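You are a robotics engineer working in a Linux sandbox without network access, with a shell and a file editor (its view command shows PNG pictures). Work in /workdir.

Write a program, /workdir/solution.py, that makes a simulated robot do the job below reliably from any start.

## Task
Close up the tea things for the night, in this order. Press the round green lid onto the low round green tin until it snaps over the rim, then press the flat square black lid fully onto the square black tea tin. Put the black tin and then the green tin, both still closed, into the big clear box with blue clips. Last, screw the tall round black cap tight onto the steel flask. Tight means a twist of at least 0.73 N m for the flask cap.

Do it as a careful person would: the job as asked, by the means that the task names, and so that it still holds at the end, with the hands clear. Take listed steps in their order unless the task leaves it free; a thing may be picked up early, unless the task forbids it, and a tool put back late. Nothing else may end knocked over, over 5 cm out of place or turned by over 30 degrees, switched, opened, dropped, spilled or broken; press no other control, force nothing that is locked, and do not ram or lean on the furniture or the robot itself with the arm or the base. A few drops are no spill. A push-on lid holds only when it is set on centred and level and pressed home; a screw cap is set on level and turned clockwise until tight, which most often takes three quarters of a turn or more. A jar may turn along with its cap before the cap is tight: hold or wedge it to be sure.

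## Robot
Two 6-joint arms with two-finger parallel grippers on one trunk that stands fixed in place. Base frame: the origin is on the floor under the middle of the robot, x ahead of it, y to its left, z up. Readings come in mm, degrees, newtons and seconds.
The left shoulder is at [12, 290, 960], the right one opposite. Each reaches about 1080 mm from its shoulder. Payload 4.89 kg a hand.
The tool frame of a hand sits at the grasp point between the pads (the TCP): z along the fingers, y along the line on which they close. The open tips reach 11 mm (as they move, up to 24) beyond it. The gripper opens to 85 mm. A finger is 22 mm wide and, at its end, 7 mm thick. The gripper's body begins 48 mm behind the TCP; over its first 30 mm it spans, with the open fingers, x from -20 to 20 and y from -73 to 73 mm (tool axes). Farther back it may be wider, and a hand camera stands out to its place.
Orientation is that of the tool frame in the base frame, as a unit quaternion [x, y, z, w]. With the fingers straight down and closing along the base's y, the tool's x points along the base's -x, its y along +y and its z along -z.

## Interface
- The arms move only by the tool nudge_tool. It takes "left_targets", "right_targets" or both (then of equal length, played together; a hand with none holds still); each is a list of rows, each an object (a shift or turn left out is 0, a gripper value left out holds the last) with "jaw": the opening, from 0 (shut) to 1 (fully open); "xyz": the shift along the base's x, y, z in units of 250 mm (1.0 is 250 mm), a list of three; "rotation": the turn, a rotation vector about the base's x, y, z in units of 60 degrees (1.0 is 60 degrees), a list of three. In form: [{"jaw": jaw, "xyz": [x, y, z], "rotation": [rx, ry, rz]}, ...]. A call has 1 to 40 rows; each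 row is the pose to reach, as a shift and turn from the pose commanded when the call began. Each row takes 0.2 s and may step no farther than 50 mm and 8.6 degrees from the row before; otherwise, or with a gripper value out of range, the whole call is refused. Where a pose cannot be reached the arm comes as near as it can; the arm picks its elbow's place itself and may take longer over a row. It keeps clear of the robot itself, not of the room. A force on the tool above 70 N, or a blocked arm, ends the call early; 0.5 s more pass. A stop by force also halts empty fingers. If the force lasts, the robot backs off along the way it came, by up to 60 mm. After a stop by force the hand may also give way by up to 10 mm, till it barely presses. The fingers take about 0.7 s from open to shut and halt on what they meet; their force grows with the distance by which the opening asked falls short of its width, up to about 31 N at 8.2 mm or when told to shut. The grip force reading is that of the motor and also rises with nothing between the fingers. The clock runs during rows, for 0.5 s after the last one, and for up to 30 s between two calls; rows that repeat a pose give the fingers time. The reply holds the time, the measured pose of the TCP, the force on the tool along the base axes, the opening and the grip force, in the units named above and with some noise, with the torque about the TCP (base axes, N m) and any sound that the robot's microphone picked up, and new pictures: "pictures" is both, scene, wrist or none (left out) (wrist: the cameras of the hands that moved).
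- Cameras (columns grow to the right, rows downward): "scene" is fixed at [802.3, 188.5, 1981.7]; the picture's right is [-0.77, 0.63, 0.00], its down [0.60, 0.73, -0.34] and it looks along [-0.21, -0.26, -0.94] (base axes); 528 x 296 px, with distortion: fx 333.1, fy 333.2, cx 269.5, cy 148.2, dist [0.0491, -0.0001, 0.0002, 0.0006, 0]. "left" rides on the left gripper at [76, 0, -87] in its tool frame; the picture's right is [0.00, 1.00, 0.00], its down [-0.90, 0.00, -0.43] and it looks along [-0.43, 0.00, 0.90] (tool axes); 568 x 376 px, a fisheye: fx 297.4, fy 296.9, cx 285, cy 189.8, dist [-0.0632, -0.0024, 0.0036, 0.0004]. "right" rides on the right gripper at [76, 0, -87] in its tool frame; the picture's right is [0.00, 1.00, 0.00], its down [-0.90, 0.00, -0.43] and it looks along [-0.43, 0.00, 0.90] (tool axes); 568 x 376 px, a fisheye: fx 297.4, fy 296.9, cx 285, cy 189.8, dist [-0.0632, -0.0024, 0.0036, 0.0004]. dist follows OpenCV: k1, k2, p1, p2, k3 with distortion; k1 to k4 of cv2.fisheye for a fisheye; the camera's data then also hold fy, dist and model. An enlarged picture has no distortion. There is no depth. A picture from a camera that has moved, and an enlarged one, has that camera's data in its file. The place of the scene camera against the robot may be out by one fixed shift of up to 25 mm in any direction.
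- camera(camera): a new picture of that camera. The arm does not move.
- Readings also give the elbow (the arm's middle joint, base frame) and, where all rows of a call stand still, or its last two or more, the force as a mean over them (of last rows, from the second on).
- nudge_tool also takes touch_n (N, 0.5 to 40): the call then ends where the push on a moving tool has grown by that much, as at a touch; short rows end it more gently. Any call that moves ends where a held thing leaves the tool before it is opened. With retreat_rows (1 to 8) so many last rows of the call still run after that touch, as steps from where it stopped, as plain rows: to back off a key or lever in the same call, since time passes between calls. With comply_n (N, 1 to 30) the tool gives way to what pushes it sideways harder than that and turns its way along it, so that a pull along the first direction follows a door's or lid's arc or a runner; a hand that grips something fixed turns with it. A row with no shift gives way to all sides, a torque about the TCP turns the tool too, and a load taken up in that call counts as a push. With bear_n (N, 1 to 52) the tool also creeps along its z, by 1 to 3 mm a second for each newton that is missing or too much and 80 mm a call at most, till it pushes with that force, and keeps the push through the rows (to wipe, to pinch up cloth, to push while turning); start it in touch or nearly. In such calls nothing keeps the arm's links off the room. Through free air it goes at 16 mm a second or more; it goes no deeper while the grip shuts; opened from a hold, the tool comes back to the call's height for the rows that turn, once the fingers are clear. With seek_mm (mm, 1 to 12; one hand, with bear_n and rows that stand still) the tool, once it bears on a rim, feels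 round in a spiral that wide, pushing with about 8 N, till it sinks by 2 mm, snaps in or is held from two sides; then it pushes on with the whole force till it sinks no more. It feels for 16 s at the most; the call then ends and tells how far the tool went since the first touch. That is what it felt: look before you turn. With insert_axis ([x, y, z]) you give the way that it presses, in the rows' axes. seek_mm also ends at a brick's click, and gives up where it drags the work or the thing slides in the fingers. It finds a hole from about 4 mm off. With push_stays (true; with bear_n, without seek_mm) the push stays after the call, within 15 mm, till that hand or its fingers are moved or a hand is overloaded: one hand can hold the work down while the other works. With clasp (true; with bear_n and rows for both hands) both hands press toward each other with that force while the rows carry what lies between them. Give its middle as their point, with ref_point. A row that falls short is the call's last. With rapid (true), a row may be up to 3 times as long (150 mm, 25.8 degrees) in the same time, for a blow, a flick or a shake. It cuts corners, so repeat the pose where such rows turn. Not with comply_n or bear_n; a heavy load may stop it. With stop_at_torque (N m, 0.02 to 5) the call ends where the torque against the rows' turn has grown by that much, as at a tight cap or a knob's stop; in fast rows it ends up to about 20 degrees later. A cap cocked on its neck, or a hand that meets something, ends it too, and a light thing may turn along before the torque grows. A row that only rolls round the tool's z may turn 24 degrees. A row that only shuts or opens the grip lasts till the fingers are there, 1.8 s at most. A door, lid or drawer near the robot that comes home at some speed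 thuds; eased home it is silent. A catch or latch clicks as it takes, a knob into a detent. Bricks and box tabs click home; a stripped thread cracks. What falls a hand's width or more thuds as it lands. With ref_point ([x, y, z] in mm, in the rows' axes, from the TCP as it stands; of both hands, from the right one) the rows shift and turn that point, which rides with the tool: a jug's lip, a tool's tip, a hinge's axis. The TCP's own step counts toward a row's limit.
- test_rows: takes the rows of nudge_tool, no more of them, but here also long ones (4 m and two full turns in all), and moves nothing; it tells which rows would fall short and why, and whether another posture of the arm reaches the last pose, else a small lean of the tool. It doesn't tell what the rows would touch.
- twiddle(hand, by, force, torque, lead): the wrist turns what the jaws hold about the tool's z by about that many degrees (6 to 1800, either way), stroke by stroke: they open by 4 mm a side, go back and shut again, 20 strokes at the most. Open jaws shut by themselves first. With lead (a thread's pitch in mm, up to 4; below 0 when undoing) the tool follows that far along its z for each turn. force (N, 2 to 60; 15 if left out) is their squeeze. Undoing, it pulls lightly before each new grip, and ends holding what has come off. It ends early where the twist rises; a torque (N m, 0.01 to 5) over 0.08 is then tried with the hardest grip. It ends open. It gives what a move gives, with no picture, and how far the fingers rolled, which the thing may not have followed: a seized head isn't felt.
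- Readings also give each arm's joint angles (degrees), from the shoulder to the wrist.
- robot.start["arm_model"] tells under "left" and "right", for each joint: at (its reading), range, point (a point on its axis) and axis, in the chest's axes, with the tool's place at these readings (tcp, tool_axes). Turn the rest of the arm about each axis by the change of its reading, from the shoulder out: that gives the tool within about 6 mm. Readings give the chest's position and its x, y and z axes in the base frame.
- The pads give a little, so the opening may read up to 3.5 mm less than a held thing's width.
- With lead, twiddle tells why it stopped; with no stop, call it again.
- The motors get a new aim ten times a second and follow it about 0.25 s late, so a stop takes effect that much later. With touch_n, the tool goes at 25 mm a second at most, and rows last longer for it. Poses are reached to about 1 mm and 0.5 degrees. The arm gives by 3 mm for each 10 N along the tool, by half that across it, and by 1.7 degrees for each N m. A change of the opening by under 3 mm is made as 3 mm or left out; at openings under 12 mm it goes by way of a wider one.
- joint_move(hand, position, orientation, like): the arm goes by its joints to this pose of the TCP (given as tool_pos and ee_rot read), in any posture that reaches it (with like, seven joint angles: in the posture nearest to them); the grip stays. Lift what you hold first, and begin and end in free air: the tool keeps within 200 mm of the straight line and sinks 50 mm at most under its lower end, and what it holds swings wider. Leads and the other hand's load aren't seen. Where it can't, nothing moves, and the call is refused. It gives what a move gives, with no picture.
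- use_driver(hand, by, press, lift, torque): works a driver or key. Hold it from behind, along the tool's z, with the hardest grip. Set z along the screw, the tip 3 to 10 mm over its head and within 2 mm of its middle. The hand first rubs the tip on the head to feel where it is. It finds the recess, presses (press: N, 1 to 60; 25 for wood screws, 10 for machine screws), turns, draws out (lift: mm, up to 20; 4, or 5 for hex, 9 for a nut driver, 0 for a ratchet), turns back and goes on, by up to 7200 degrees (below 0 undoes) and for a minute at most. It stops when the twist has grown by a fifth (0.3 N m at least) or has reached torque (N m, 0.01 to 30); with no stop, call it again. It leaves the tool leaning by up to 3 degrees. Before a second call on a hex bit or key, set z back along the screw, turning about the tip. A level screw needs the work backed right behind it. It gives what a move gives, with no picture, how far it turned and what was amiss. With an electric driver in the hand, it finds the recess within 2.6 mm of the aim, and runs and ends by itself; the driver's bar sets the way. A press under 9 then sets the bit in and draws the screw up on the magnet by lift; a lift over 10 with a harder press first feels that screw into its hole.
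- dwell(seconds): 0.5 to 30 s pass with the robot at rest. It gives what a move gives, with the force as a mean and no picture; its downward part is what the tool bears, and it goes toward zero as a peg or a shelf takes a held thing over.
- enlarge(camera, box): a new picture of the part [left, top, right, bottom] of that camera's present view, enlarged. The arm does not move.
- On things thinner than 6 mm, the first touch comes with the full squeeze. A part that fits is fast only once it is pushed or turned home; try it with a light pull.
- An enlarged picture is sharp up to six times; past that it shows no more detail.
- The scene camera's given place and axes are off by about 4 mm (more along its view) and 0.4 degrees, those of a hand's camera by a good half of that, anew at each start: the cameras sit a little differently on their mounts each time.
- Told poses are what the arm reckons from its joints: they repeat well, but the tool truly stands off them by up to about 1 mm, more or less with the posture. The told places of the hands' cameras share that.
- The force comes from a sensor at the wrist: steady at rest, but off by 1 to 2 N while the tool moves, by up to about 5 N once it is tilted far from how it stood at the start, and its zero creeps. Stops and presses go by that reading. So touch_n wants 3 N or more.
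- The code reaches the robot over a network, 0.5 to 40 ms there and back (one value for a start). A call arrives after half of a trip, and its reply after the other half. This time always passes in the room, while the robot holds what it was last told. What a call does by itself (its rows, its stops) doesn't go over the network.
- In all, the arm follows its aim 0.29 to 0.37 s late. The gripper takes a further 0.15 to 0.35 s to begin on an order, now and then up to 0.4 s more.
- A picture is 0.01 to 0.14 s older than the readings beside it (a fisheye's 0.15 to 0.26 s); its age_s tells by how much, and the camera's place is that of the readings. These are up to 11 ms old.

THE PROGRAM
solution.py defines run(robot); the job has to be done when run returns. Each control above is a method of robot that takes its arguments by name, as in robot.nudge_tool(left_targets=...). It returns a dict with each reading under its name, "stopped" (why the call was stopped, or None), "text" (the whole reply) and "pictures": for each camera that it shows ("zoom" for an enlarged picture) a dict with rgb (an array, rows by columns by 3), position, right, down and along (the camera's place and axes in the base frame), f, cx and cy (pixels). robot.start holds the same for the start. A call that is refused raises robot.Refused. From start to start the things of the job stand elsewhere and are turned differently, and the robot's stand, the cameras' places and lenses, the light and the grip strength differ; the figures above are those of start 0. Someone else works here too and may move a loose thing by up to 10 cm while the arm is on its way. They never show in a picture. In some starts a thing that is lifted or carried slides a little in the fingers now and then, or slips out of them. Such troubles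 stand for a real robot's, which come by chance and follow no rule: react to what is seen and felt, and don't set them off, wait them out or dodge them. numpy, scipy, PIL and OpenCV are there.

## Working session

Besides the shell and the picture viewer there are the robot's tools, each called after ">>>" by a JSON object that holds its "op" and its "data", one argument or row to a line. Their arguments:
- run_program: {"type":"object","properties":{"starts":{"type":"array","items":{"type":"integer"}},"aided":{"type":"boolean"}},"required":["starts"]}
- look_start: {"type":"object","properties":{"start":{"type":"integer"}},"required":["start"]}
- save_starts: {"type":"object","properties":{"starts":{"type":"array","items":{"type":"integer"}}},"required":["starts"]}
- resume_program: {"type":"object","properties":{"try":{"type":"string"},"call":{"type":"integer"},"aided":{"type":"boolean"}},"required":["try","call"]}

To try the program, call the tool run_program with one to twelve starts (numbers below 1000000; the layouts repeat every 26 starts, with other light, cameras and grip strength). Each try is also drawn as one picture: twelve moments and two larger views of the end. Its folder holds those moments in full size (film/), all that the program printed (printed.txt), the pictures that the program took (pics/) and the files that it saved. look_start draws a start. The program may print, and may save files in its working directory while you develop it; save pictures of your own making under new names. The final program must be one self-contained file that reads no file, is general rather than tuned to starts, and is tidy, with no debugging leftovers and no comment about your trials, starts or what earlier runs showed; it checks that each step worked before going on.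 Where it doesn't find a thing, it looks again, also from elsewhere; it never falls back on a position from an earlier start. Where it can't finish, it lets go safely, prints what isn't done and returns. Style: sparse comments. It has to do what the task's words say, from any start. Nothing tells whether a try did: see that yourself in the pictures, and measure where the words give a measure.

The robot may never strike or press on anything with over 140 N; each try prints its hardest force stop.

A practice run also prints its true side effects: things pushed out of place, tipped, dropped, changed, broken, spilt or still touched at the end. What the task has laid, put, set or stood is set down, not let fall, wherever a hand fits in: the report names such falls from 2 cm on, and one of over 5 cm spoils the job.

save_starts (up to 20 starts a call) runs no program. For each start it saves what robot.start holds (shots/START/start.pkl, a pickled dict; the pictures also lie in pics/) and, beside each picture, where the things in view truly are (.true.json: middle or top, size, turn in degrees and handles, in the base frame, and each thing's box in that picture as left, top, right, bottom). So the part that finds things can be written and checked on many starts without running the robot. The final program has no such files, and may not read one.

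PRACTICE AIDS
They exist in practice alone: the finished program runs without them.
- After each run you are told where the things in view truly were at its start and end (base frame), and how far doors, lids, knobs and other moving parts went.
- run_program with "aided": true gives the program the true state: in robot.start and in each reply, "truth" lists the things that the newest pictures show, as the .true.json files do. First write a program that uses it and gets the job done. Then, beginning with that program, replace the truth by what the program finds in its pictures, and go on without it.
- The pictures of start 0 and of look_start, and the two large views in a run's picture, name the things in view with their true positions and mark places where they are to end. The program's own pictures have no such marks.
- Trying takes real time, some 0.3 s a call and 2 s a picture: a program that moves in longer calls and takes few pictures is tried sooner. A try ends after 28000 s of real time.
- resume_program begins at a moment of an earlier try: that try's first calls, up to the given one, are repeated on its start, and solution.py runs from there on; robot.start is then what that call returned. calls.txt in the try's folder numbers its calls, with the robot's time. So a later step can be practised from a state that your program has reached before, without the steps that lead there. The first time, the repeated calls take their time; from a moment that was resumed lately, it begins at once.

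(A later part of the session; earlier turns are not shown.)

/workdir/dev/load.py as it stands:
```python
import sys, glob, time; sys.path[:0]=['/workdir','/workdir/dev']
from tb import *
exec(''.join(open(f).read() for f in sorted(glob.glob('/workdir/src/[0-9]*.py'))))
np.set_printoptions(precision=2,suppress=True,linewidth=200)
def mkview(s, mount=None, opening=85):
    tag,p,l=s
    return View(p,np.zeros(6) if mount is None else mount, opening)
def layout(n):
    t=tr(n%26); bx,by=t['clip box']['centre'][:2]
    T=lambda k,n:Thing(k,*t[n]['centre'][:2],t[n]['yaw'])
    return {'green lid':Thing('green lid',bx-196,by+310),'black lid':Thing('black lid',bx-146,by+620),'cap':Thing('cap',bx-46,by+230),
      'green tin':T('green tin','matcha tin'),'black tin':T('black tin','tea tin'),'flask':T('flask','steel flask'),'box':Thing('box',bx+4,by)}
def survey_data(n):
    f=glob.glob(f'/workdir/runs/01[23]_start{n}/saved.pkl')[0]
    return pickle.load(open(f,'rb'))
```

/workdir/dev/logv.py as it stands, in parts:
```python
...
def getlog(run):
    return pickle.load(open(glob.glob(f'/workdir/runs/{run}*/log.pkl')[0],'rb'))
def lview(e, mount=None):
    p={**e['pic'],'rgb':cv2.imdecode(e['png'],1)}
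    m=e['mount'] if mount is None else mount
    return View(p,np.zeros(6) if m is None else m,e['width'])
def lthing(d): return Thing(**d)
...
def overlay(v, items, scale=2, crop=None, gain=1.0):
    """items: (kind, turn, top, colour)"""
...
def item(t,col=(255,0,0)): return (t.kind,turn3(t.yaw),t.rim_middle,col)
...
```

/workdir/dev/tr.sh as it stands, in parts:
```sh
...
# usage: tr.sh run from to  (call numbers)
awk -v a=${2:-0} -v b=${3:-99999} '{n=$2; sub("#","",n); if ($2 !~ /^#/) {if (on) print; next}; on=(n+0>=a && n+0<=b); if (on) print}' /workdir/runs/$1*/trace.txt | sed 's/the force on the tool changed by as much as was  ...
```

```bash
cd /workdir; for s in 1 4; do echo == $s; awk '/turn_over green/{on=1} /survey/{if(on)exit} on' runs/024_start$s/trace.txt | sed 's/  */ /g' | grep -v -E "fit|recognise" | cut -c1-200; done
```

```text
== 1
 44.9 #18 turn_over green lid
 44.9 #18 calibrate left
 56.8 #21 . pic6 left at [542.7, 177.0, 971.8, -12.6, -0.0, 0.0] green tin[516.0, 189.0, 872.0]y-163.0t0
 61.0 #23 . pic7 left at [522.9, 222.8, 1003.0, 82.7, 11.9, -0.1] green tin[516.0, 189.0, 872.0]y-163.0t0 black lid[550.0, 320.0, 859.0]y-90.0t0
 65.6 #25 . pic8 left at [550.6, 180.8, 1067.7, -12.3, -12.1, 0.1] green tin[516.0, 189.0, 872.0]y-163.0t0
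 69.8 #27 . pic9 left at [509.9, 162.3, 971.2, -107.2, 0.1, -0.1] green tin[516.0, 189.0, 872.0]y-163.0t0
 76.3 #30 . pic10 left at [559.9, 39.7, 910.1, 29.8, -35.9, -0.1] green lid[500.0, 10.0, 856.0]y-90.0t0
 76.3 #30 grasp left green lid [501.1, 9.4, 867.5, 30.0, -50.0, 0.0] 65.00 4
 82.3 #32 . left [501.3, 9.6, 867.6, 30.2, -49.8, 0.3] w85.0 g0.1 F[-1.1, 0.2, -0.1] Mz0.1 
 83.9 #33 . left [501.5, 9.7, 868.0, 30.3, -50.2, 0.4] w78.8 g26.3 F[-1.8, -0.3, 0.8] Mz0.1 
 83.9 #33 grasp -> True
 91.4 #34 lower left [501.1, 9.4, 889.5, 30.0, 40.0, 0.0]
 92.5 #35 . left [501.2, 9.2, 910.1, 29.9, 39.8, 0.3] w78.8 g26.4 F[0.9, -0.4, 1.3] Mz0.02 
 97.5 #36 . left [501.4, 9.2, 889.7, 29.9, 39.9, 0.3] w78.8 g26.8 F[1.7, -0.2, 1.8] Mz0.02 row 22 (left hand): the force on the tool changed by as much as was asked
 97.5 #36 lower -> 0.20
 99.1 #37 . left [501.4, 9.2, 889.7, 29.9, 39.9, 0.3] w85.0 g0.0 F[1.3, 0.0, 1.1] Mz0.02 
 101.2 #38 grasp left green lid [519.8, 20.2, 889.5, 30.0, -60.0, 0.0] 65.00 4
 113.4 #44 . left [520.3, 20.7, 889.5, 31.1, -60.1, 1.0] w85.0 g0.1 F[-1.0, 0.0, 0.8] Mz0.11 
 115.9 #45 . left [520.3, 20.7, 889.6, 31.0, -59.9, 0.9] w0.0 g20.6 F[-1.0, -0.3, 0.7] Mz0.07 
 117.9 #46 . left [520.3, 20.7, 889.6, 31.0, -59.9, 0.9] w84.7 g0.0 F[-1.1, 0.0, 0.6] Mz0.1 
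 120.0 #47 grasp -> False
harness: the green lid can't be turned over
 120.0 #47 make_safe 
 124.5 #48 turn_over black lid
 128.5 #50 . pic11 left at [614.3, 318.0, 914.4, 2.6, -36.3, -0.1] black lid[550.0, 320.0, 859.0]y-90.0t0
 128.5 #50 grasp left black lid [551.1, 319.3, 867.5, -0.5, -50.0, 0.0] 65.00 4
 134.6 #52 . left [550.7, 319.0, 867.1, -0.7, -50.1, -0.1] w84.7 g0.0 F[-1.8, -0.5, 1.2] Mz-0.05 
 136.3 #53 . left [550.7, 319.1, 867.2, -0.7, -50.1, 0.0] w81.5 g26.4 F[-1.8, -0.8, 1.4] Mz-0.07 
 136.3 #53 grasp -> True
 143.7 #54 lower left [551.1, 319.3, 891.0, -0.5, 40.0, 0.0]
 146.1 #56 . left [551.2, 319.3, 910.7, -0.7, 39.7, 0.3] w81.5 g26.7 F[1.0, 0.4, 0.4] Mz-0.06 
 149.7 #57 . left [551.5, 319.4, 897.8, -0.7, 39.9, 0.1] w81.5 g25.9 F[0.8, 0.0, 0.5] Mz-0.01 row 16 (left hand): the force on the tool changed by as much as was asked
 149.7 #57 lower -> 6.80
 151.4 #58 . left [551.4, 319.4, 897.8, -0.7, 39.9, 0.1] w85.0 g0.2 F[0.4, 0.2, 0.8] Mz-0.03 
 153.5 #59 grasp left black lid [567.7, 319.1, 891.0, -0.5, -60.0, 0.0] 65.00 4
 161.4 #61 . left [567.4, 319.4, 890.8, -0.1, -59.7, 0.1] w85.0 g0.1 F[-1.9, -0.6, 1.4] Mz-0.08 
 163.9 #62 . left [568.0, 318.8, 891.0, -0.1, -59.7, 0.1] w0.0 g21.5 F[-1.6, -0.7, 1.4] Mz-0.09 
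 166.2 #63 . left [568.0, 318.8, 891.0, -0.1, -59.7, 0.1] w85.0 g0.0 F[-1.5, -0.5, 1.6] Mz-0.07 
 168.2 #64 grasp -> False
harness: the black lid can't be turned over
 168.2 #64 make_safe 
 171.9 #65 turn_over cap
 171.9 #65 calibrate right
 176.9 #67 . pic12 right at [523.3, 23.9, 940.1, 31.8, -0.4, -0.2] green lid[468.0, -7.0, 856.0]y-34.0t180
 176.9 #67 MOVED green lid 36
 178.8 #69 . pic13 right at [491.6, 7.3, 940.2, 31.8, -0.4, -0.2] green lid[468.0, -7.0, 856.0]y-34.0t180
 183.0 #71 . pic14 right at [446.8, 20.6, 972.1, 126.8, 11.8, -0.3] green lid[468.0, -7.0, 856.0]y-34.0t180
 187.6 #73 . pic15 right at [496.7, 10.3, 1035.8, 32.0, -12.1, -0.2] green lid[468.0, -7.0, 856.0]y-34.0t180
 191.8 #75 . pic16 right at [479.5, -31.4, 940.3, -63.2, -0.2, -0.3] green lid[468.0, -7.0, 856.0]y-34.0t180
 200.4 #78 . pic17 right at [593.6, -38.5, 941.8, 149.7, -36.2, -0.3] green lid[468.0, -7.0, 856.0]y-34.0t180 cap[650.0, -70.0, 873.0]y-90.0t0
 200.4 #78 grasp right cap [649.1, -70.4, 884.5, 150.0, -50.0, 0.0] 65.00 4
 210.6 #84 . right [649.0, -70.3, 884.2, 150.5, -50.1, 0.2] w85.0 g0.1 F[1.9, -3.5, -0.3] Mz0.28 
 212.5 #85 . right [648.9, -70.3, 884.1, 150.6, -50.0, 0.2] w74.9 g26.7 F[2.0, -3.2, -0.3] Mz0.26 
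 212.5 #85 grasp -> True
 219.9 #86 lower right [649.1, -70.4, 887.5, 150.0, 40.0, 0.0]
 221.0 #87 . right [649.0, -70.1, 906.9, 150.3, 40.0, -0.3] w74.9 g26.6 F[0.8, 0.6, 1.9] Mz0.08 
 226.1 #88 . right [649.1, -70.2, 887.1, 150.3, 40.0, -0.3] w74.9 g26.7 F[0.5, 1.1, 3.0] Mz0.1 row 23 (right hand): the force on the tool changed by as much as was asked
 226.1 #88 lower -> -0.40
 227.7 #89 . right [649.1, -70.2, 887.2, 150.3, 40.0, -0.3] w85.0 g0.1 F[0.6, 1.2, 2.1] Mz0.1 
 229.8 #90 grasp right cap [629.6, -59.2, 887.5, 150.0, -60.0, 0.0] 65.00 4
 237.8 #92 . right [630.0, -59.6, 887.7, 149.7, -60.1, -0.2] w85.0 g0.1 F[2.1, -4.0, -0.3] Mz0.33 
 239.4 #93 . right [629.4, -58.8, 887.9, 149.7, -60.1, -0.2] w75.2 g26.4 F[2.1, -4.1, -0.2] Mz0.32 
 239.4 #93 grasp -> True
 246.9 #94 lower right [649.1, -70.4, 884.0, 150.0, 30.0, 0.0]
 251.3 #98 . right [649.5, -70.2, 904.3, 150.1, 30.1, -0.2] w74.5 g26.3 F[0.2, 0.8, 1.1] Mz0.05 
 256.0 #99 . right [649.2, -70.1, 885.5, 150.1, 30.1, -0.2] w74.5 g26.0 F[0.1, 0.6, 2.5] Mz0.05 row 21 (right hand): the force on the tool changed by as much as was asked
 256.0 #99 lower -> 1.47
 257.5 #100 . right [649.2, -70.1, 885.5, 150.0, 30.1, -0.1] w85.0 g0.1 F[0.3, 0.6, 1.8] Mz0.05 
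 259.6 #101 make_safe 
== 4
 44.1 #18 turn_over green lid
 44.1 #18 calibrate left
 54.8 #20 . pic6 left at [421.2, -3.2, 941.3, -35.7, 0.1, -0.1] green lid[400.0, 10.0, 856.0]y-90.0t0
 59.0 #22 . pic7 left at [417.3, 41.7, 972.5, 59.2, 12.2, -0.2] green lid[400.0, 10.0, 856.0]y-90.0t0
 63.5 #24 . pic8 left at [426.0, -7.6, 1036.4, -35.4, -11.7, -0.2] green lid[400.0, 10.0, 856.0]y-90.0t0
 67.6 #26 . pic9 left at [381.8, -8.3, 940.4, -130.5, -0.0, 0.0] green lid[400.0, 10.0, 856.0]y-90.0t0
 75.5 #29 . pic10 left at [434.0, 68.5, 910.1, 60.3, -35.9, 0.2] green lid[400.0, 10.0, 856.0]y-90.0t0
 75.5 #29 grasp left green lid [400.1, 9.7, 867.5, 60.0, -50.0, 0.0] 65.00 4
 81.4 #31 . left [400.4, 9.7, 867.7, 60.1, -50.0, 0.1] w85.1 g0.1 F[-0.9, 0.8, -0.6] Mz0.1 
 83.7 #32 . left [400.6, 9.8, 868.0, 60.0, -49.9, -0.1] w78.0 g26.6 F[-1.2, 0.7, -0.9] Mz0.13 
 83.7 #32 grasp -> True
 91.1 #33 lower left [400.1, 9.7, 889.5, 60.0, 40.0, 0.0]
 92.2 #34 . left [400.2, 9.3, 909.9, 60.2, 39.8, -0.3] w78.0 g26.6 F[1.0, -0.3, -0.4] Mz0.12 
 96.9 #35 . left [400.1, 9.6, 890.7, 60.3, 39.9, -0.3] w78.0 g26.8 F[1.3, -0.5, 0.5] Mz0.16 row 21 (left hand): the force on the tool changed by as much as was asked
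 96.9 #35 lower -> 1.20
 98.8 #36 . left [400.1, 9.6, 890.7, 60.3, 39.9, -0.3] w85.1 g0.0 F[1.1, -0.7, -0.3] Mz0.15 
 100.8 #37 grasp left green lid [410.9, 28.3, 889.5, 60.0, -60.0, 0.0] 65.00 4
 113.0 #43 . left [410.4, 28.6, 889.9, 59.8, -60.2, -0.2] w85.1 g0.0 F[-1.2, 0.7, -0.9] Mz0.17 
 115.0 #44 . left [410.4, 28.6, 890.0, 59.8, -60.2, -0.2] w0.0 g22.1 F[-1.5, 0.9, -1.0] Mz0.21 
 117.2 #45 . left [410.4, 28.6, 890.0, 59.8, -60.2, -0.2] w85.1 g0.0 F[-1.4, 0.6, -1.4] Mz0.17 
 119.3 #46 grasp -> False
harness: the green lid can't be turned over
 119.3 #46 make_safe 
 123.8 #47 turn_over black lid
 128.5 #49 . pic11 left at [444.5, 253.3, 914.9, -93.1, -35.9, 0.2] black lid[450.0, 320.0, 859.0]y-90.0t0
 128.5 #49 grasp left black lid [450.4, 319.7, 867.5, -90.0, -50.0, 0.0] 65.00 4
 138.8 #55 . left [450.0, 320.1, 867.3, -89.8, -49.5, 0.5] w85.1 g0.1 F[0.3, -0.3, -1.0] Mz0.08 
 141.1 #56 . left [449.9, 320.1, 867.4, -89.5, -49.5, 0.2] w81.7 g26.5 F[0.3, -0.5, -0.9] Mz0.07 
 141.1 #56 grasp -> True
 148.6 #57 lower left [450.4, 319.7, 891.0, -90.0, 40.0, 0.0]
 154.0 #62 . left [450.5, 319.5, 911.1, -90.0, 40.2, 0.0] w81.7 g26.6 F[-0.5, 0.7, 0.3] Mz0.1 
 158.8 #63 . left [450.3, 319.7, 890.6, -90.0, 40.2, 0.0] w81.7 g26.9 F[-0.2, 0.5, 0.6] Mz0.05 row 21 (left hand): the force on the tool changed by as much as was asked
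 158.8 #63 lower -> -0.40
 160.4 #64 . left [450.3, 319.7, 890.6, -90.0, 40.2, 0.0] w85.1 g0.1 F[-0.4, 0.1, 0.3] Mz0.06 
 162.5 #65 grasp left black lid [450.4, 303.2, 891.0, -90.0, -60.0, 0.0] 65.00 4
 174.6 #71 . left [451.2, 303.0, 891.5, -90.0, -59.9, 0.2] w85.1 g0.1 F[0.4, -0.6, -1.4] Mz0.09 
 176.2 #72 . left [450.4, 303.3, 891.7, -90.0, -59.8, 0.3] w81.7 g26.7 F[0.5, -0.5, -1.5] Mz0.11 
 176.2 #72 grasp -> True
 183.7 #73 lower left [450.4, 319.7, 867.0, -90.0, 30.0, 0.0]
 189.2 #78 . left [450.7, 319.7, 887.5, -90.0, 29.5, 0.0] w81.7 g27.1 F[-0.2, 0.0, 0.3] Mz0.02 
 193.5 #79 . left [450.6, 319.3, 869.2, -90.0, 29.5, 0.0] w81.7 g26.5 F[0.2, 0.0, 1.0] Mz0.0 row 19 (left hand): the force on the tool changed by as much as was asked
 193.5 #79 lower -> 2.17
 194.9 #80 . left [450.6, 319.3, 869.2, -90.0, 29.6, 0.0] w85.1 g0.1 F[0.0, 0.3, 0.8] Mz0.02 
 197.0 #81 turn_over cap
 201.7 #82 calibrate right
 206.4 #84 . pic12 right at [421.4, 26.9, 940.6, 37.3, 0.1, -0.0] 
 206.4 #84 MOVED green lid 33
 208.1 #86 . pic13 right at [403.5, -1.3, 940.7, 37.3, 0.3, 0.0] 
 212.2 #88 . pic14 right at [358.9, 8.9, 972.1, 132.4, 12.0, 0.3] 
 216.8 #90 . pic15 right at [409.1, 3.4, 1036.2, 37.5, -12.0, -0.2] 
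 220.9 #92 . pic16 right at [397.0, -39.9, 940.3, -57.5, -0.3, -0.0] 
 224.8 #94 . pic17 right at [617.2, -68.7, 942.1, 0.1, -35.9, 0.0] cap[550.0, -70.0, 873.0]y-90.0t0
 224.8 #94 grasp right cap [550.8, -69.7, 884.5, -15.0, -50.0, 0.0] 65.00 4
 232.2 #97 . right [551.1, -69.7, 884.3, -15.4, -50.4, -0.4] w85.1 g0.1 F[-0.7, 0.9, 0.7] Mz0.04 
 234.4 #98 . right [550.7, -69.6, 884.6, -15.4, -50.5, -0.4] w74.8 g26.9 F[-0.6, 0.6, 0.7] Mz-0.01 
 234.4 #98 grasp -> True
 241.9 #99 lower right [550.8, -69.7, 887.5, -15.0, 40.0, 0.0]
 247.2 #104 . right [551.3, -69.3, 907.9, -15.1, 39.8, 0.2] w74.8 g27.0 F[0.8, 0.6, 0.0] Mz-0.07 
 251.9 #105 . right [551.7, -69.5, 888.8, -15.1, 39.8, 0.2] w74.8 g27.2 F[1.1, 0.3, 2.1] Mz-0.04 row 21 (right hand): the force on the tool changed by as much as was asked
 251.9 #105 lower -> 1.30
 253.6 #106 . right [551.7, -69.5, 888.7, -15.1, 39.8, 0.2] w85.1 g0.0 F[0.9, 0.2, 1.1] Mz-0.04 
 255.6 #107 grasp right cap [572.6, -75.5, 887.5, -15.0, -60.0, 0.0] 65.00 4
 263.5 #109 . right [572.3, -75.7, 887.6, -14.7, -60.0, 0.3] w85.1 g0.0 F[-0.7, 0.5, 0.6] Mz-0.03 
 265.8 #110 . right [572.4, -75.8, 887.7, -14.7, -60.0, 0.3] w74.8 g27.0 F[-0.8, 0.6, 0.3] Mz-0.02 
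 265.8 #110 grasp -> True
 273.3 #111 lower right [550.8, -69.7, 884.0, -15.0, 30.0, 0.0]
 274.3 #112 . right [550.9, -69.9, 904.3, -15.0, 29.8, -0.1] w74.8 g27.1 F[0.8, 0.4, 0.3] Mz-0.04 
 279.4 #113 . right [550.8, -69.7, 883.6, -15.0, 29.8, -0.1] w74.8 g27.1 F[1.0, 0.0, 2.0] Mz-0.03 row 23 (right hand): the force on the tool changed by as much as was asked
 279.4 #113 lower -> -0.43
 281.1 #114 . right [550.8, -69.7, 883.6, -15.0, 29.8, -0.1] w85.1 g0.0 F[1.0, 0.0, 0.8] Mz-0.01 
 283.1 #115 make_safe 
```

View /workdir/runs/024_start4/film.png

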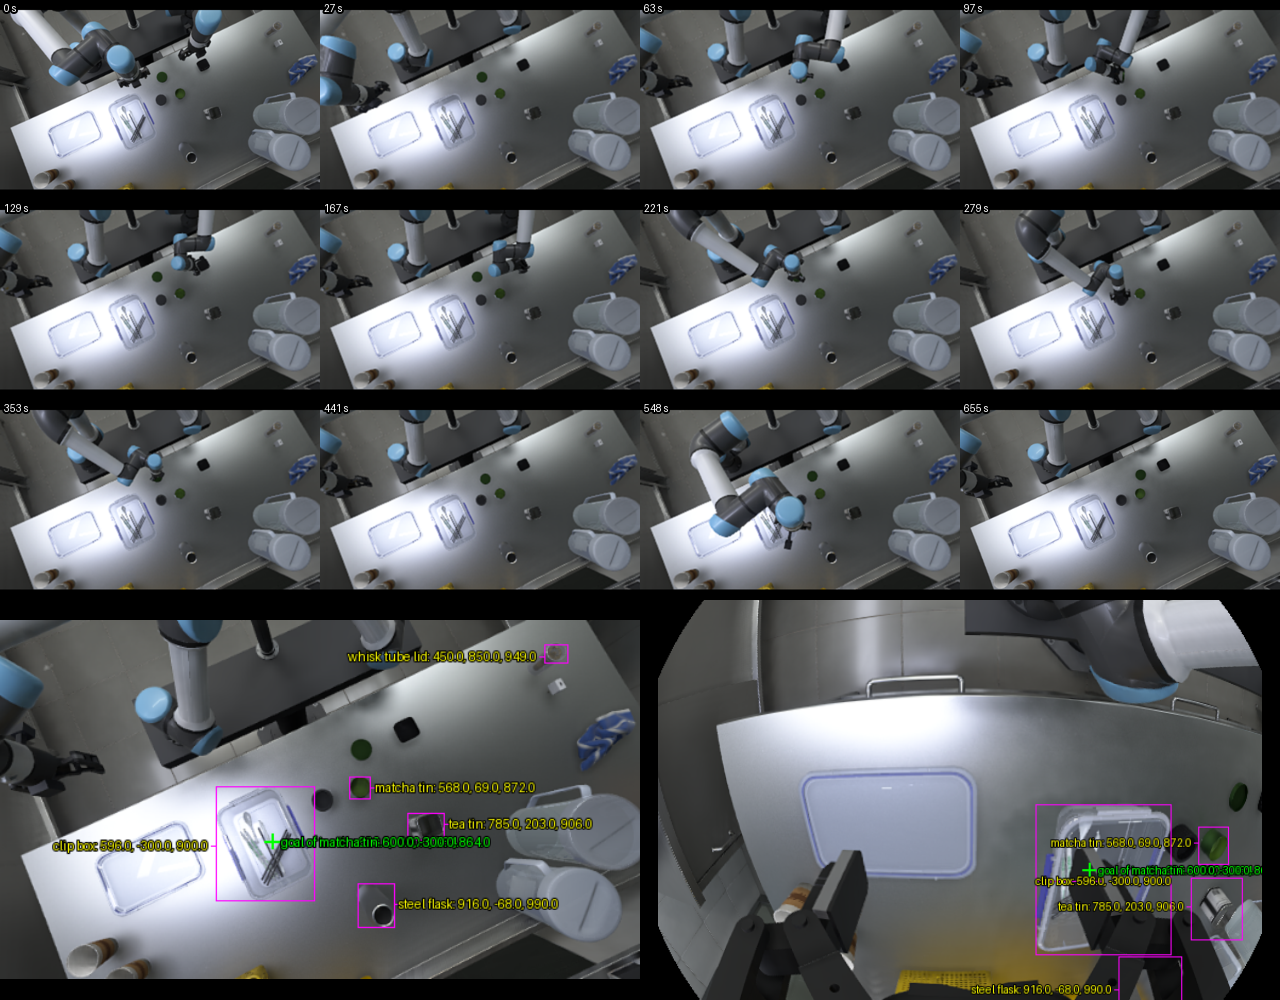

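```bash
cd /workdir; for s in 1 9 14; do echo == $s; grep -B14 "is not where it was seen" runs/024_start$s/trace.txt | sed 's/  */ /g' | cut -c1-220 | head -16; done; grep -h identify runs/024*/trace.txt | sed 's/.*-> //' | cut -c1-330;  grep -c " ok " dev/m2.txt; grep -v " ok " dev/m2.txt | sed 's/Not done: \([^,]*\).*/ND \1/' | cut -c1-300
```

```text
== 1
 463.5 #181 . fit green lid [531.23, 11.69, 862.2, -0.0] q0.70
 463.5 #181 recognise View green lid -> None
 465.9 #183 . pic34 left at [617.9, 99.9, 1071.7, 45.1, -36.1, 0.2] green lid[530.0, 12.0, 856.0]y-27.0t180
 465.9 #183 . fit green lid [531.3, 11.71, 862.26, -0.0] q0.97
 465.9 #183 recognise View green lid -> green lid(531.3,11.7,y0.0,f850.0)
 468.3 #185 . pic35 left at [578.0, 60.0, 908.8, 45.1, -36.3, 0.2] green lid[530.0, 12.0, 856.0]y-27.0t180
 468.3 #185 . fit green lid [531.9, 12.41, 862.21, -0.0] q0.65
 468.3 #185 recognise View green lid -> None
 470.7 #187 . pic36 left at [618.0, 100.1, 1071.3, 45.1, -36.1, 0.2] green lid[530.0, 12.0, 856.0]y-27.0t180
 470.7 #187 . fit green lid [531.48, 12.02, 862.27, -0.0] q0.92
 470.7 #187 recognise View green lid -> green lid(531.5,12.0,y0.0,f850.0)
 473.1 #189 . pic37 left at [577.9, 60.4, 908.9, 45.1, -36.3, 0.2] green lid[530.0, 12.0, 856.0]y-27.0t180
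 473.1 #189 . fit green lid [531.36, 11.51, 862.22, -0.0] q0.57
 473.1 #189 recognise View green lid -> None
Trouble: the green lid is not where it was seen.
== 9
 341.9 #138 approach -> right
 341.9 #138 press right green lid
 345.9 #140 . right [369.5, -2.0, 907.1, 45.2, 0.3, -0.1] w0.0 g21.8 F[0.4, -0.1, 0.0] Mz0.0 
 348.8 #141 . right [369.7, -1.7, 881.0, 45.2, 0.2, -0.1] w0.0 g22.5 F[0.2, 0.7, 0.7] Mz0.01 
 351.6 #142 . right [370.2, -1.4, 877.0, 45.2, 0.2, -0.1] w0.0 g17.2 F[0.7, 0.0, 2.5] Mz0.0 row 11 (right hand): the force on the tool changed by as much as was asked
 355.4 #144 . right [369.6, -2.3, 895.9, 45.2, 0.3, -0.1] w85.1 g0.1 F[0.4, 0.5, 0.3] Mz-0.01 
 355.4 #144 press -> -10.00
 355.4 #144 turn_over green lid
 365.4 #147 . pic24 left at [434.6, 14.9, 910.4, 15.2, -35.9, 0.2] 
 365.4 #147 . fit green lid [370.73, -2.88, 862.2, -0.0] q0.69
 365.4 #147 recognise View green lid -> None
 367.8 #149 . pic25 left at [490.0, 29.5, 1072.6, 15.3, -35.9, 0.1] 
 367.8 #149 . fit green lid [369.55, -2.38, 862.27, -0.0] q0.69
 367.8 #149 recognise View green lid -> None
Trouble: the green lid is not where it was seen.
--
== 14
 220.8 #90 . fit cap [650.15, -20.64, 894.46, 0.0] q0.66
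 220.8 #90 recognise View cap -> None
 223.2 #92 . pic18 right at [543.8, 41.6, 1104.9, 149.7, -35.9, -0.3] 
 223.2 #92 . fit cap [650.38, -18.62, 894.41, 0.0] q0.97
 223.2 #92 recognise View cap -> cap(650.4,-18.6,y0.0,f850.0)
 225.6 #94 . pic19 right at [591.5, 15.6, 941.9, 149.7, -35.9, -0.3] 
 225.6 #94 . fit cap [649.84, -20.28, 894.46, 0.0] q0.65
 225.6 #94 recognise View cap -> None
 227.9 #96 . pic20 right at [542.8, 43.8, 1104.8, 149.7, -35.9, -0.3] 
 227.9 #96 . fit cap [650.44, -18.83, 894.4, 0.0] q1.00
 227.9 #96 recognise View cap -> cap(650.4,-18.8,y0.0,f850.0)
 230.3 #98 . pic21 right at [592.0, 14.9, 942.0, 149.7, -35.9, -0.3] 
 230.3 #98 . fit cap [650.02, -20.47, 894.45, 0.0] q0.60
 230.3 #98 recognise View cap -> None
harness: the cap is not where it was seen
{cap(652.0,-72.0,y0.0,f850.0), green lid(502.0,6.0,y0.0,f850.0), flask(835.0,6.0,y0.0,f850.0), box(700.0,-303.0,y0.0,f850.0), black lid(547.0,315.0,y3.0,f850.0), green tin(517.0,183.0,y0.0,f850.0), black tin(778.0,456.0,y-27.0,f850.0)}
{cap(652.0,-72.0,y0.0,f850.0), green lid(469.0,-6.0,y0.0,f850.0), flask(835.0,6.0,y0.0,f850.0), black lid(514.0,315.0,y-3.0,f850.0), green tin(514.0,186.0,y0.0,f850.0), box(700.0,-303.0,y0.0,f850.0), black tin(772.0,453.0,y-27.0,f850.0)}
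{cap(652.0,-72.0,y0.0,f850.0), green lid(532.0,12.0,y0.0,f850.0), flask(835.0,6.0,y0.0,f850.0), green tin(517.0,186.0,y0.0,f850.0), black lid(514.0,315.0,y-3.0,f850.0), black tin(772.0,453.0,y-27.0,f850.0), box(700.0,-303.0,y0.0,f850.0)}
{cap(652.0,-72.0,y0.0,f850.0), green lid(529.0,12.0,y0.0,f850.0), flask(835.0,6.0,y0.0,f850.0), black lid(511.0,315.0,y-3.0,f850.0), green tin(517.0,186.0,y0.0,f850.0), box(700.0,-303.0,y0.0,f850.0), black tin(772.0,453.0,y-27.0,f850.0)}
{green lid(502.0,63.0,y0.0,f850.0), cap(652.0,-21.0,y0.0,f850.0), black lid(550.0,369.0,y3.0,f850.0), black tin(847.0,345.0,y-9.0,f850.0), box(703.0,-249.0,y0.0,f850.0), green tin(436.0,246.0,y0.0,f850.0), flask(646.0,228.0,y0.0,f850.0)}
{cap(652.0,-21.0,y0.0,f850.0), green lid(502.0,24.0,y0.0,f850.0), flask(646.0,231.0,y0.0,f850.0), green tin(436.0,249.0,y0.0,f850.0), black lid(553.0,369.0,y3.0,f850.0), box(703.0,-252.0,y0.0,f850.0), black tin(850.0,345.0,y-9.0,f850.0)}
{cap(652.0,-21.0,y0.0,f850.0), green lid(511.0,84.0,y0.0,f850.0), green tin(436.0,249.0,y0.0,f850.0), flask(646.0,231.0,y0.0,f850.0), black lid(553.0,372.0,y-3.0,f850.0), black tin(850.0,345.0,y-9.0,f850.0), box(703.0,-252.0,y0.0,f850.0)}
{green lid(568.0,87.0,y0.0,f850.0), cap(652.0,-21.0,y0.0,f850.0), green tin(436.0,249.0,y0.0,f850.0), flask(646.0,231.0,y0.0,f850.0), black lid(553.0,369.0,y3.0,f850.0), box(703.0,-252.0,y0.0,f850.0), black tin(850.0,345.0,y-9.0,f850.0)}
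{green lid(400.0,12.0,y0.0,f850.0), green tin(568.0,69.0,y0.0,f850.0), flask(919.0,-69.0,y0.0,f850.0), black lid(448.0,321.0,y-3.0,f850.0), cap(550.0,-69.0,y0.0,f850.0), box(601.0,-300.0,y0.0,f850.0), black tin(787.0,204.0,y-9.0,f850.0)}
{green lid(385.0,-21.0,y0.0,f850.0), green tin(568.0,69.0,y0.0,f850.0), cap(553.0,-69.0,y0.0,f850.0), flask(916.0,-69.0,y0.0,f850.0), black lid(451.0,321.0,y-3.0,f850.0), box(601.0,-303.0,y0.0,f850.0), black tin(784.0,204.0,y-3.0,f850.0)}
{green lid(424.0,27.0,y0.0,f850.0), green tin(568.0,69.0,y0.0,f850.0), black lid(448.0,321.0,y3.0,f850.0), cap(553.0,-72.0,y0.0,f850.0), flask(916.0,-69.0,y0.0,f850.0), box(601.0,-303.0,y0.0,f850.0), black tin(784.0,201.0,y-9.0,f850.0)}
{green lid(427.0,81.0,y0.0,f850.0), green tin(568.0,69.0,y0.0,f850.0), flask(916.0,-69.0,y0.0,f850.0), black lid(448.0,321.0,y3.0,f850.0), cap(553.0,-72.0,y0.0,f850.0), box(601.0,-303.0,y0.0,f850.0), black tin(784.0,204.0,y-9.0,f850.0)}
{green tin(592.0,213.0,y0.0,f850.0), green lid(400.0,12.0,y0.0,f850.0), flask(886.0,27.0,y0.0,f850.0), cap(553.0,-69.0,y0.0,f850.0), black lid(451.0,318.0,y-3.0,f850.0), box(601.0,-303.0,y0.0,f850.0), black tin(859.0,189.0,y39.0,f850.0)}
{green tin(592.0,213.0,y0.0,f850.0), green lid(370.0,-3.0,y0.0,f850.0), flask(886.0,27.0,y0.0,f850.0), black lid(451.0,318.0,y3.0,f850.0), cap(553.0,-69.0,y0.0,f850.0), box(598.0,-303.0,y0.0,f850.0), black tin(862.0,189.0,y39.0,f850.0)}
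{green lid(370.0,-3.0,y0.0,f850.0), green tin(592.0,216.0,y0.0,f850.0), flask(886.0,27.0,y0.0,f850.0), black lid(451.0,321.0,y3.0,f850.0), cap(553.0,-72.0,y0.0,f850.0), box(601.0,-303.0,y0.0,f850.0), black tin(859.0,186.0,y39.0,f850.0)}
{green lid(370.0,0.0,y0.0,f850.0), flask(886.0,27.0,y0.0,f850.0), green tin(592.0,213.0,y0.0,f850.0), black lid(454.0,321.0,y3.0,f850.0), cap(556.0,-69.0,y0.0,f850.0), box(601.0,-303.0,y0.0,f850.0), black tin(859.0,186.0,y33.0,f850.0)}
186
260 BAD greenlid:l0 flask:l237 blacklid:l24 blacktin:l24 blacktin:r36 flask:l0 flask:l0 flask:l0 flask:l0 flask:l0 flask:l0 flask:l0 flask:l0 35.0m 65s Trouble: the green tin can't be brought to its place. Trouble: the green tin can't be brought to its place. ND putting the green tin into the box
271 BAD greenlid:l0 blacklid:l24 blacktin:l36 greentin:l0 greentin:r0 25.1m 13s Trouble: there is no place where both hands get at the flask. Trouble: there is no place where both hands get at the flask. ND screwing the cap onto the flask
283 meh UNREACHED[668.0, 169.0, 1300.0, -83.0, -8.0, 0.0] greenlid:l0 blacklid:l0 blacktin:l0 greentin:r0 flask:l214 cap:r0 flask:l214 22.7m 6s 
288 meh greenlid:l0 blacklid:l12 blacktin:l12 UNREACHED[554.0, -253.0, 1077.0, -139.0, -20.0, 0.0] greentin:r0 flask:l126 cap:r0 flask:l126 24.1m 7s 
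292 BAD greenlid:l0 blacklid:l0 blacktin:l36 greentin:l0 greentin:r0 23.1m 15s Trouble: there is no place where both hands get at the flask. Trouble: there is no place where both hands get at the flask. ND screwing the cap onto the flask
299 BAD greenlid:l0 blacklid:l12 flask:r37 blacktin:l12 blacktin:r0 greentin:r0 26.9m 19s Trouble: there is no place where the cap is out of the way. Trouble: there is no place where the cap is out of the way. ND screwing the cap onto the flask
307 BAD greenlid:l0 blacklid:l0 blacktin:r24 greentin:l0 greentin:r0 23.6m 13s Trouble: there is no place where both hands get at the flask. Trouble: there is no place where both hands get at the flask. ND screwing the cap onto the flask
313 BAD greenlid:l0 flask:l6 flask:l6 flask:l6 flask:l6 flask:l6 flask:l6 flask:l6 flask:l6 21.8m 41s Trouble: the black lid can't be brought to its place. Trouble: the black lid can't be brought to its place. ND closing the black tin
341 BAD greenlid:l0 blacklid:l0 blacktin:l0 blacktin:r0 greentin:r0 cap:l0 flask:r303 UNREACHED[1010.0, 0.0, 1063.0, -7.0, 76.0, 0.0] cap:l0 flask:r303 flask:r303 33.6m 14s Trouble: the right arm has no clear way. Trouble: the right arm has no clear way. ND putting the flask back. 
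360 BAD greenlid:l0 blacklid:l0 blacktin:l24 greentin:l0 greentin:r0 23.7m 15s Trouble: there is no place where the cap is out of the way. Trouble: there is no place where the cap is out of the way. ND screwing the cap onto the flask
371 BAD greenlid:l0 blacklid:l0 blacktin:l0 blacktin:r0 greentin:l0 greentin:r0 25.5m 24s Trouble: there is no place where the cap is out of the way. Trouble: there is no place where the cap is out of the way. ND screwing the cap onto the flask
385 BAD greenlid:l0 blacklid:l0 blacktin:r12 greentin:l0 greentin:r0 23.2m 17s Trouble: there is no place where the cap is out of the way. Trouble: there is no place where the cap is out of the way. ND screwing the cap onto the flask
412 meh greenlid:l0 flask:l196 blacklid:l24 blacktin:l24 UNREACHED[882.0, 129.0, 1028.0, 56.0, 9.0, 0.0] blacktin:r12 greentin:l0 greentin:r0 flask:l72 cap:r0 flask:l264 30.2m 27s 
414 BAD greenlid:l0 blacklid:l12 blacktin:l12 blacktin:r0 greentin:r-12 22.9m 11s Trouble: there is no place where the cap is out of the way. Trouble: there is no place where the cap is out of the way. ND screwing the cap onto the flask
```

```bash
cd /workdir/dev && cat > t28.py <<'EOF'
from logv import *
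ims=[]
for run,i,name in (('024_start14',19,'cap'),('024_start1',35,'green lid'),('024_start9',24,'green lid'),('024_start1',34,'green lid')):
    e=getlog(run)[i]; v=lview(e); t=lthing(e['things'][name])
    ims.append(overlay(v,[item(t)],scale=2,crop=200,gain=1.5))
cv2.imwrite('/workdir/pics/a.png',np.hstack(ims)[...,::-1])
EOF
rm -f ../pics/a.png; python t28.py
```

```text
(no output)
```

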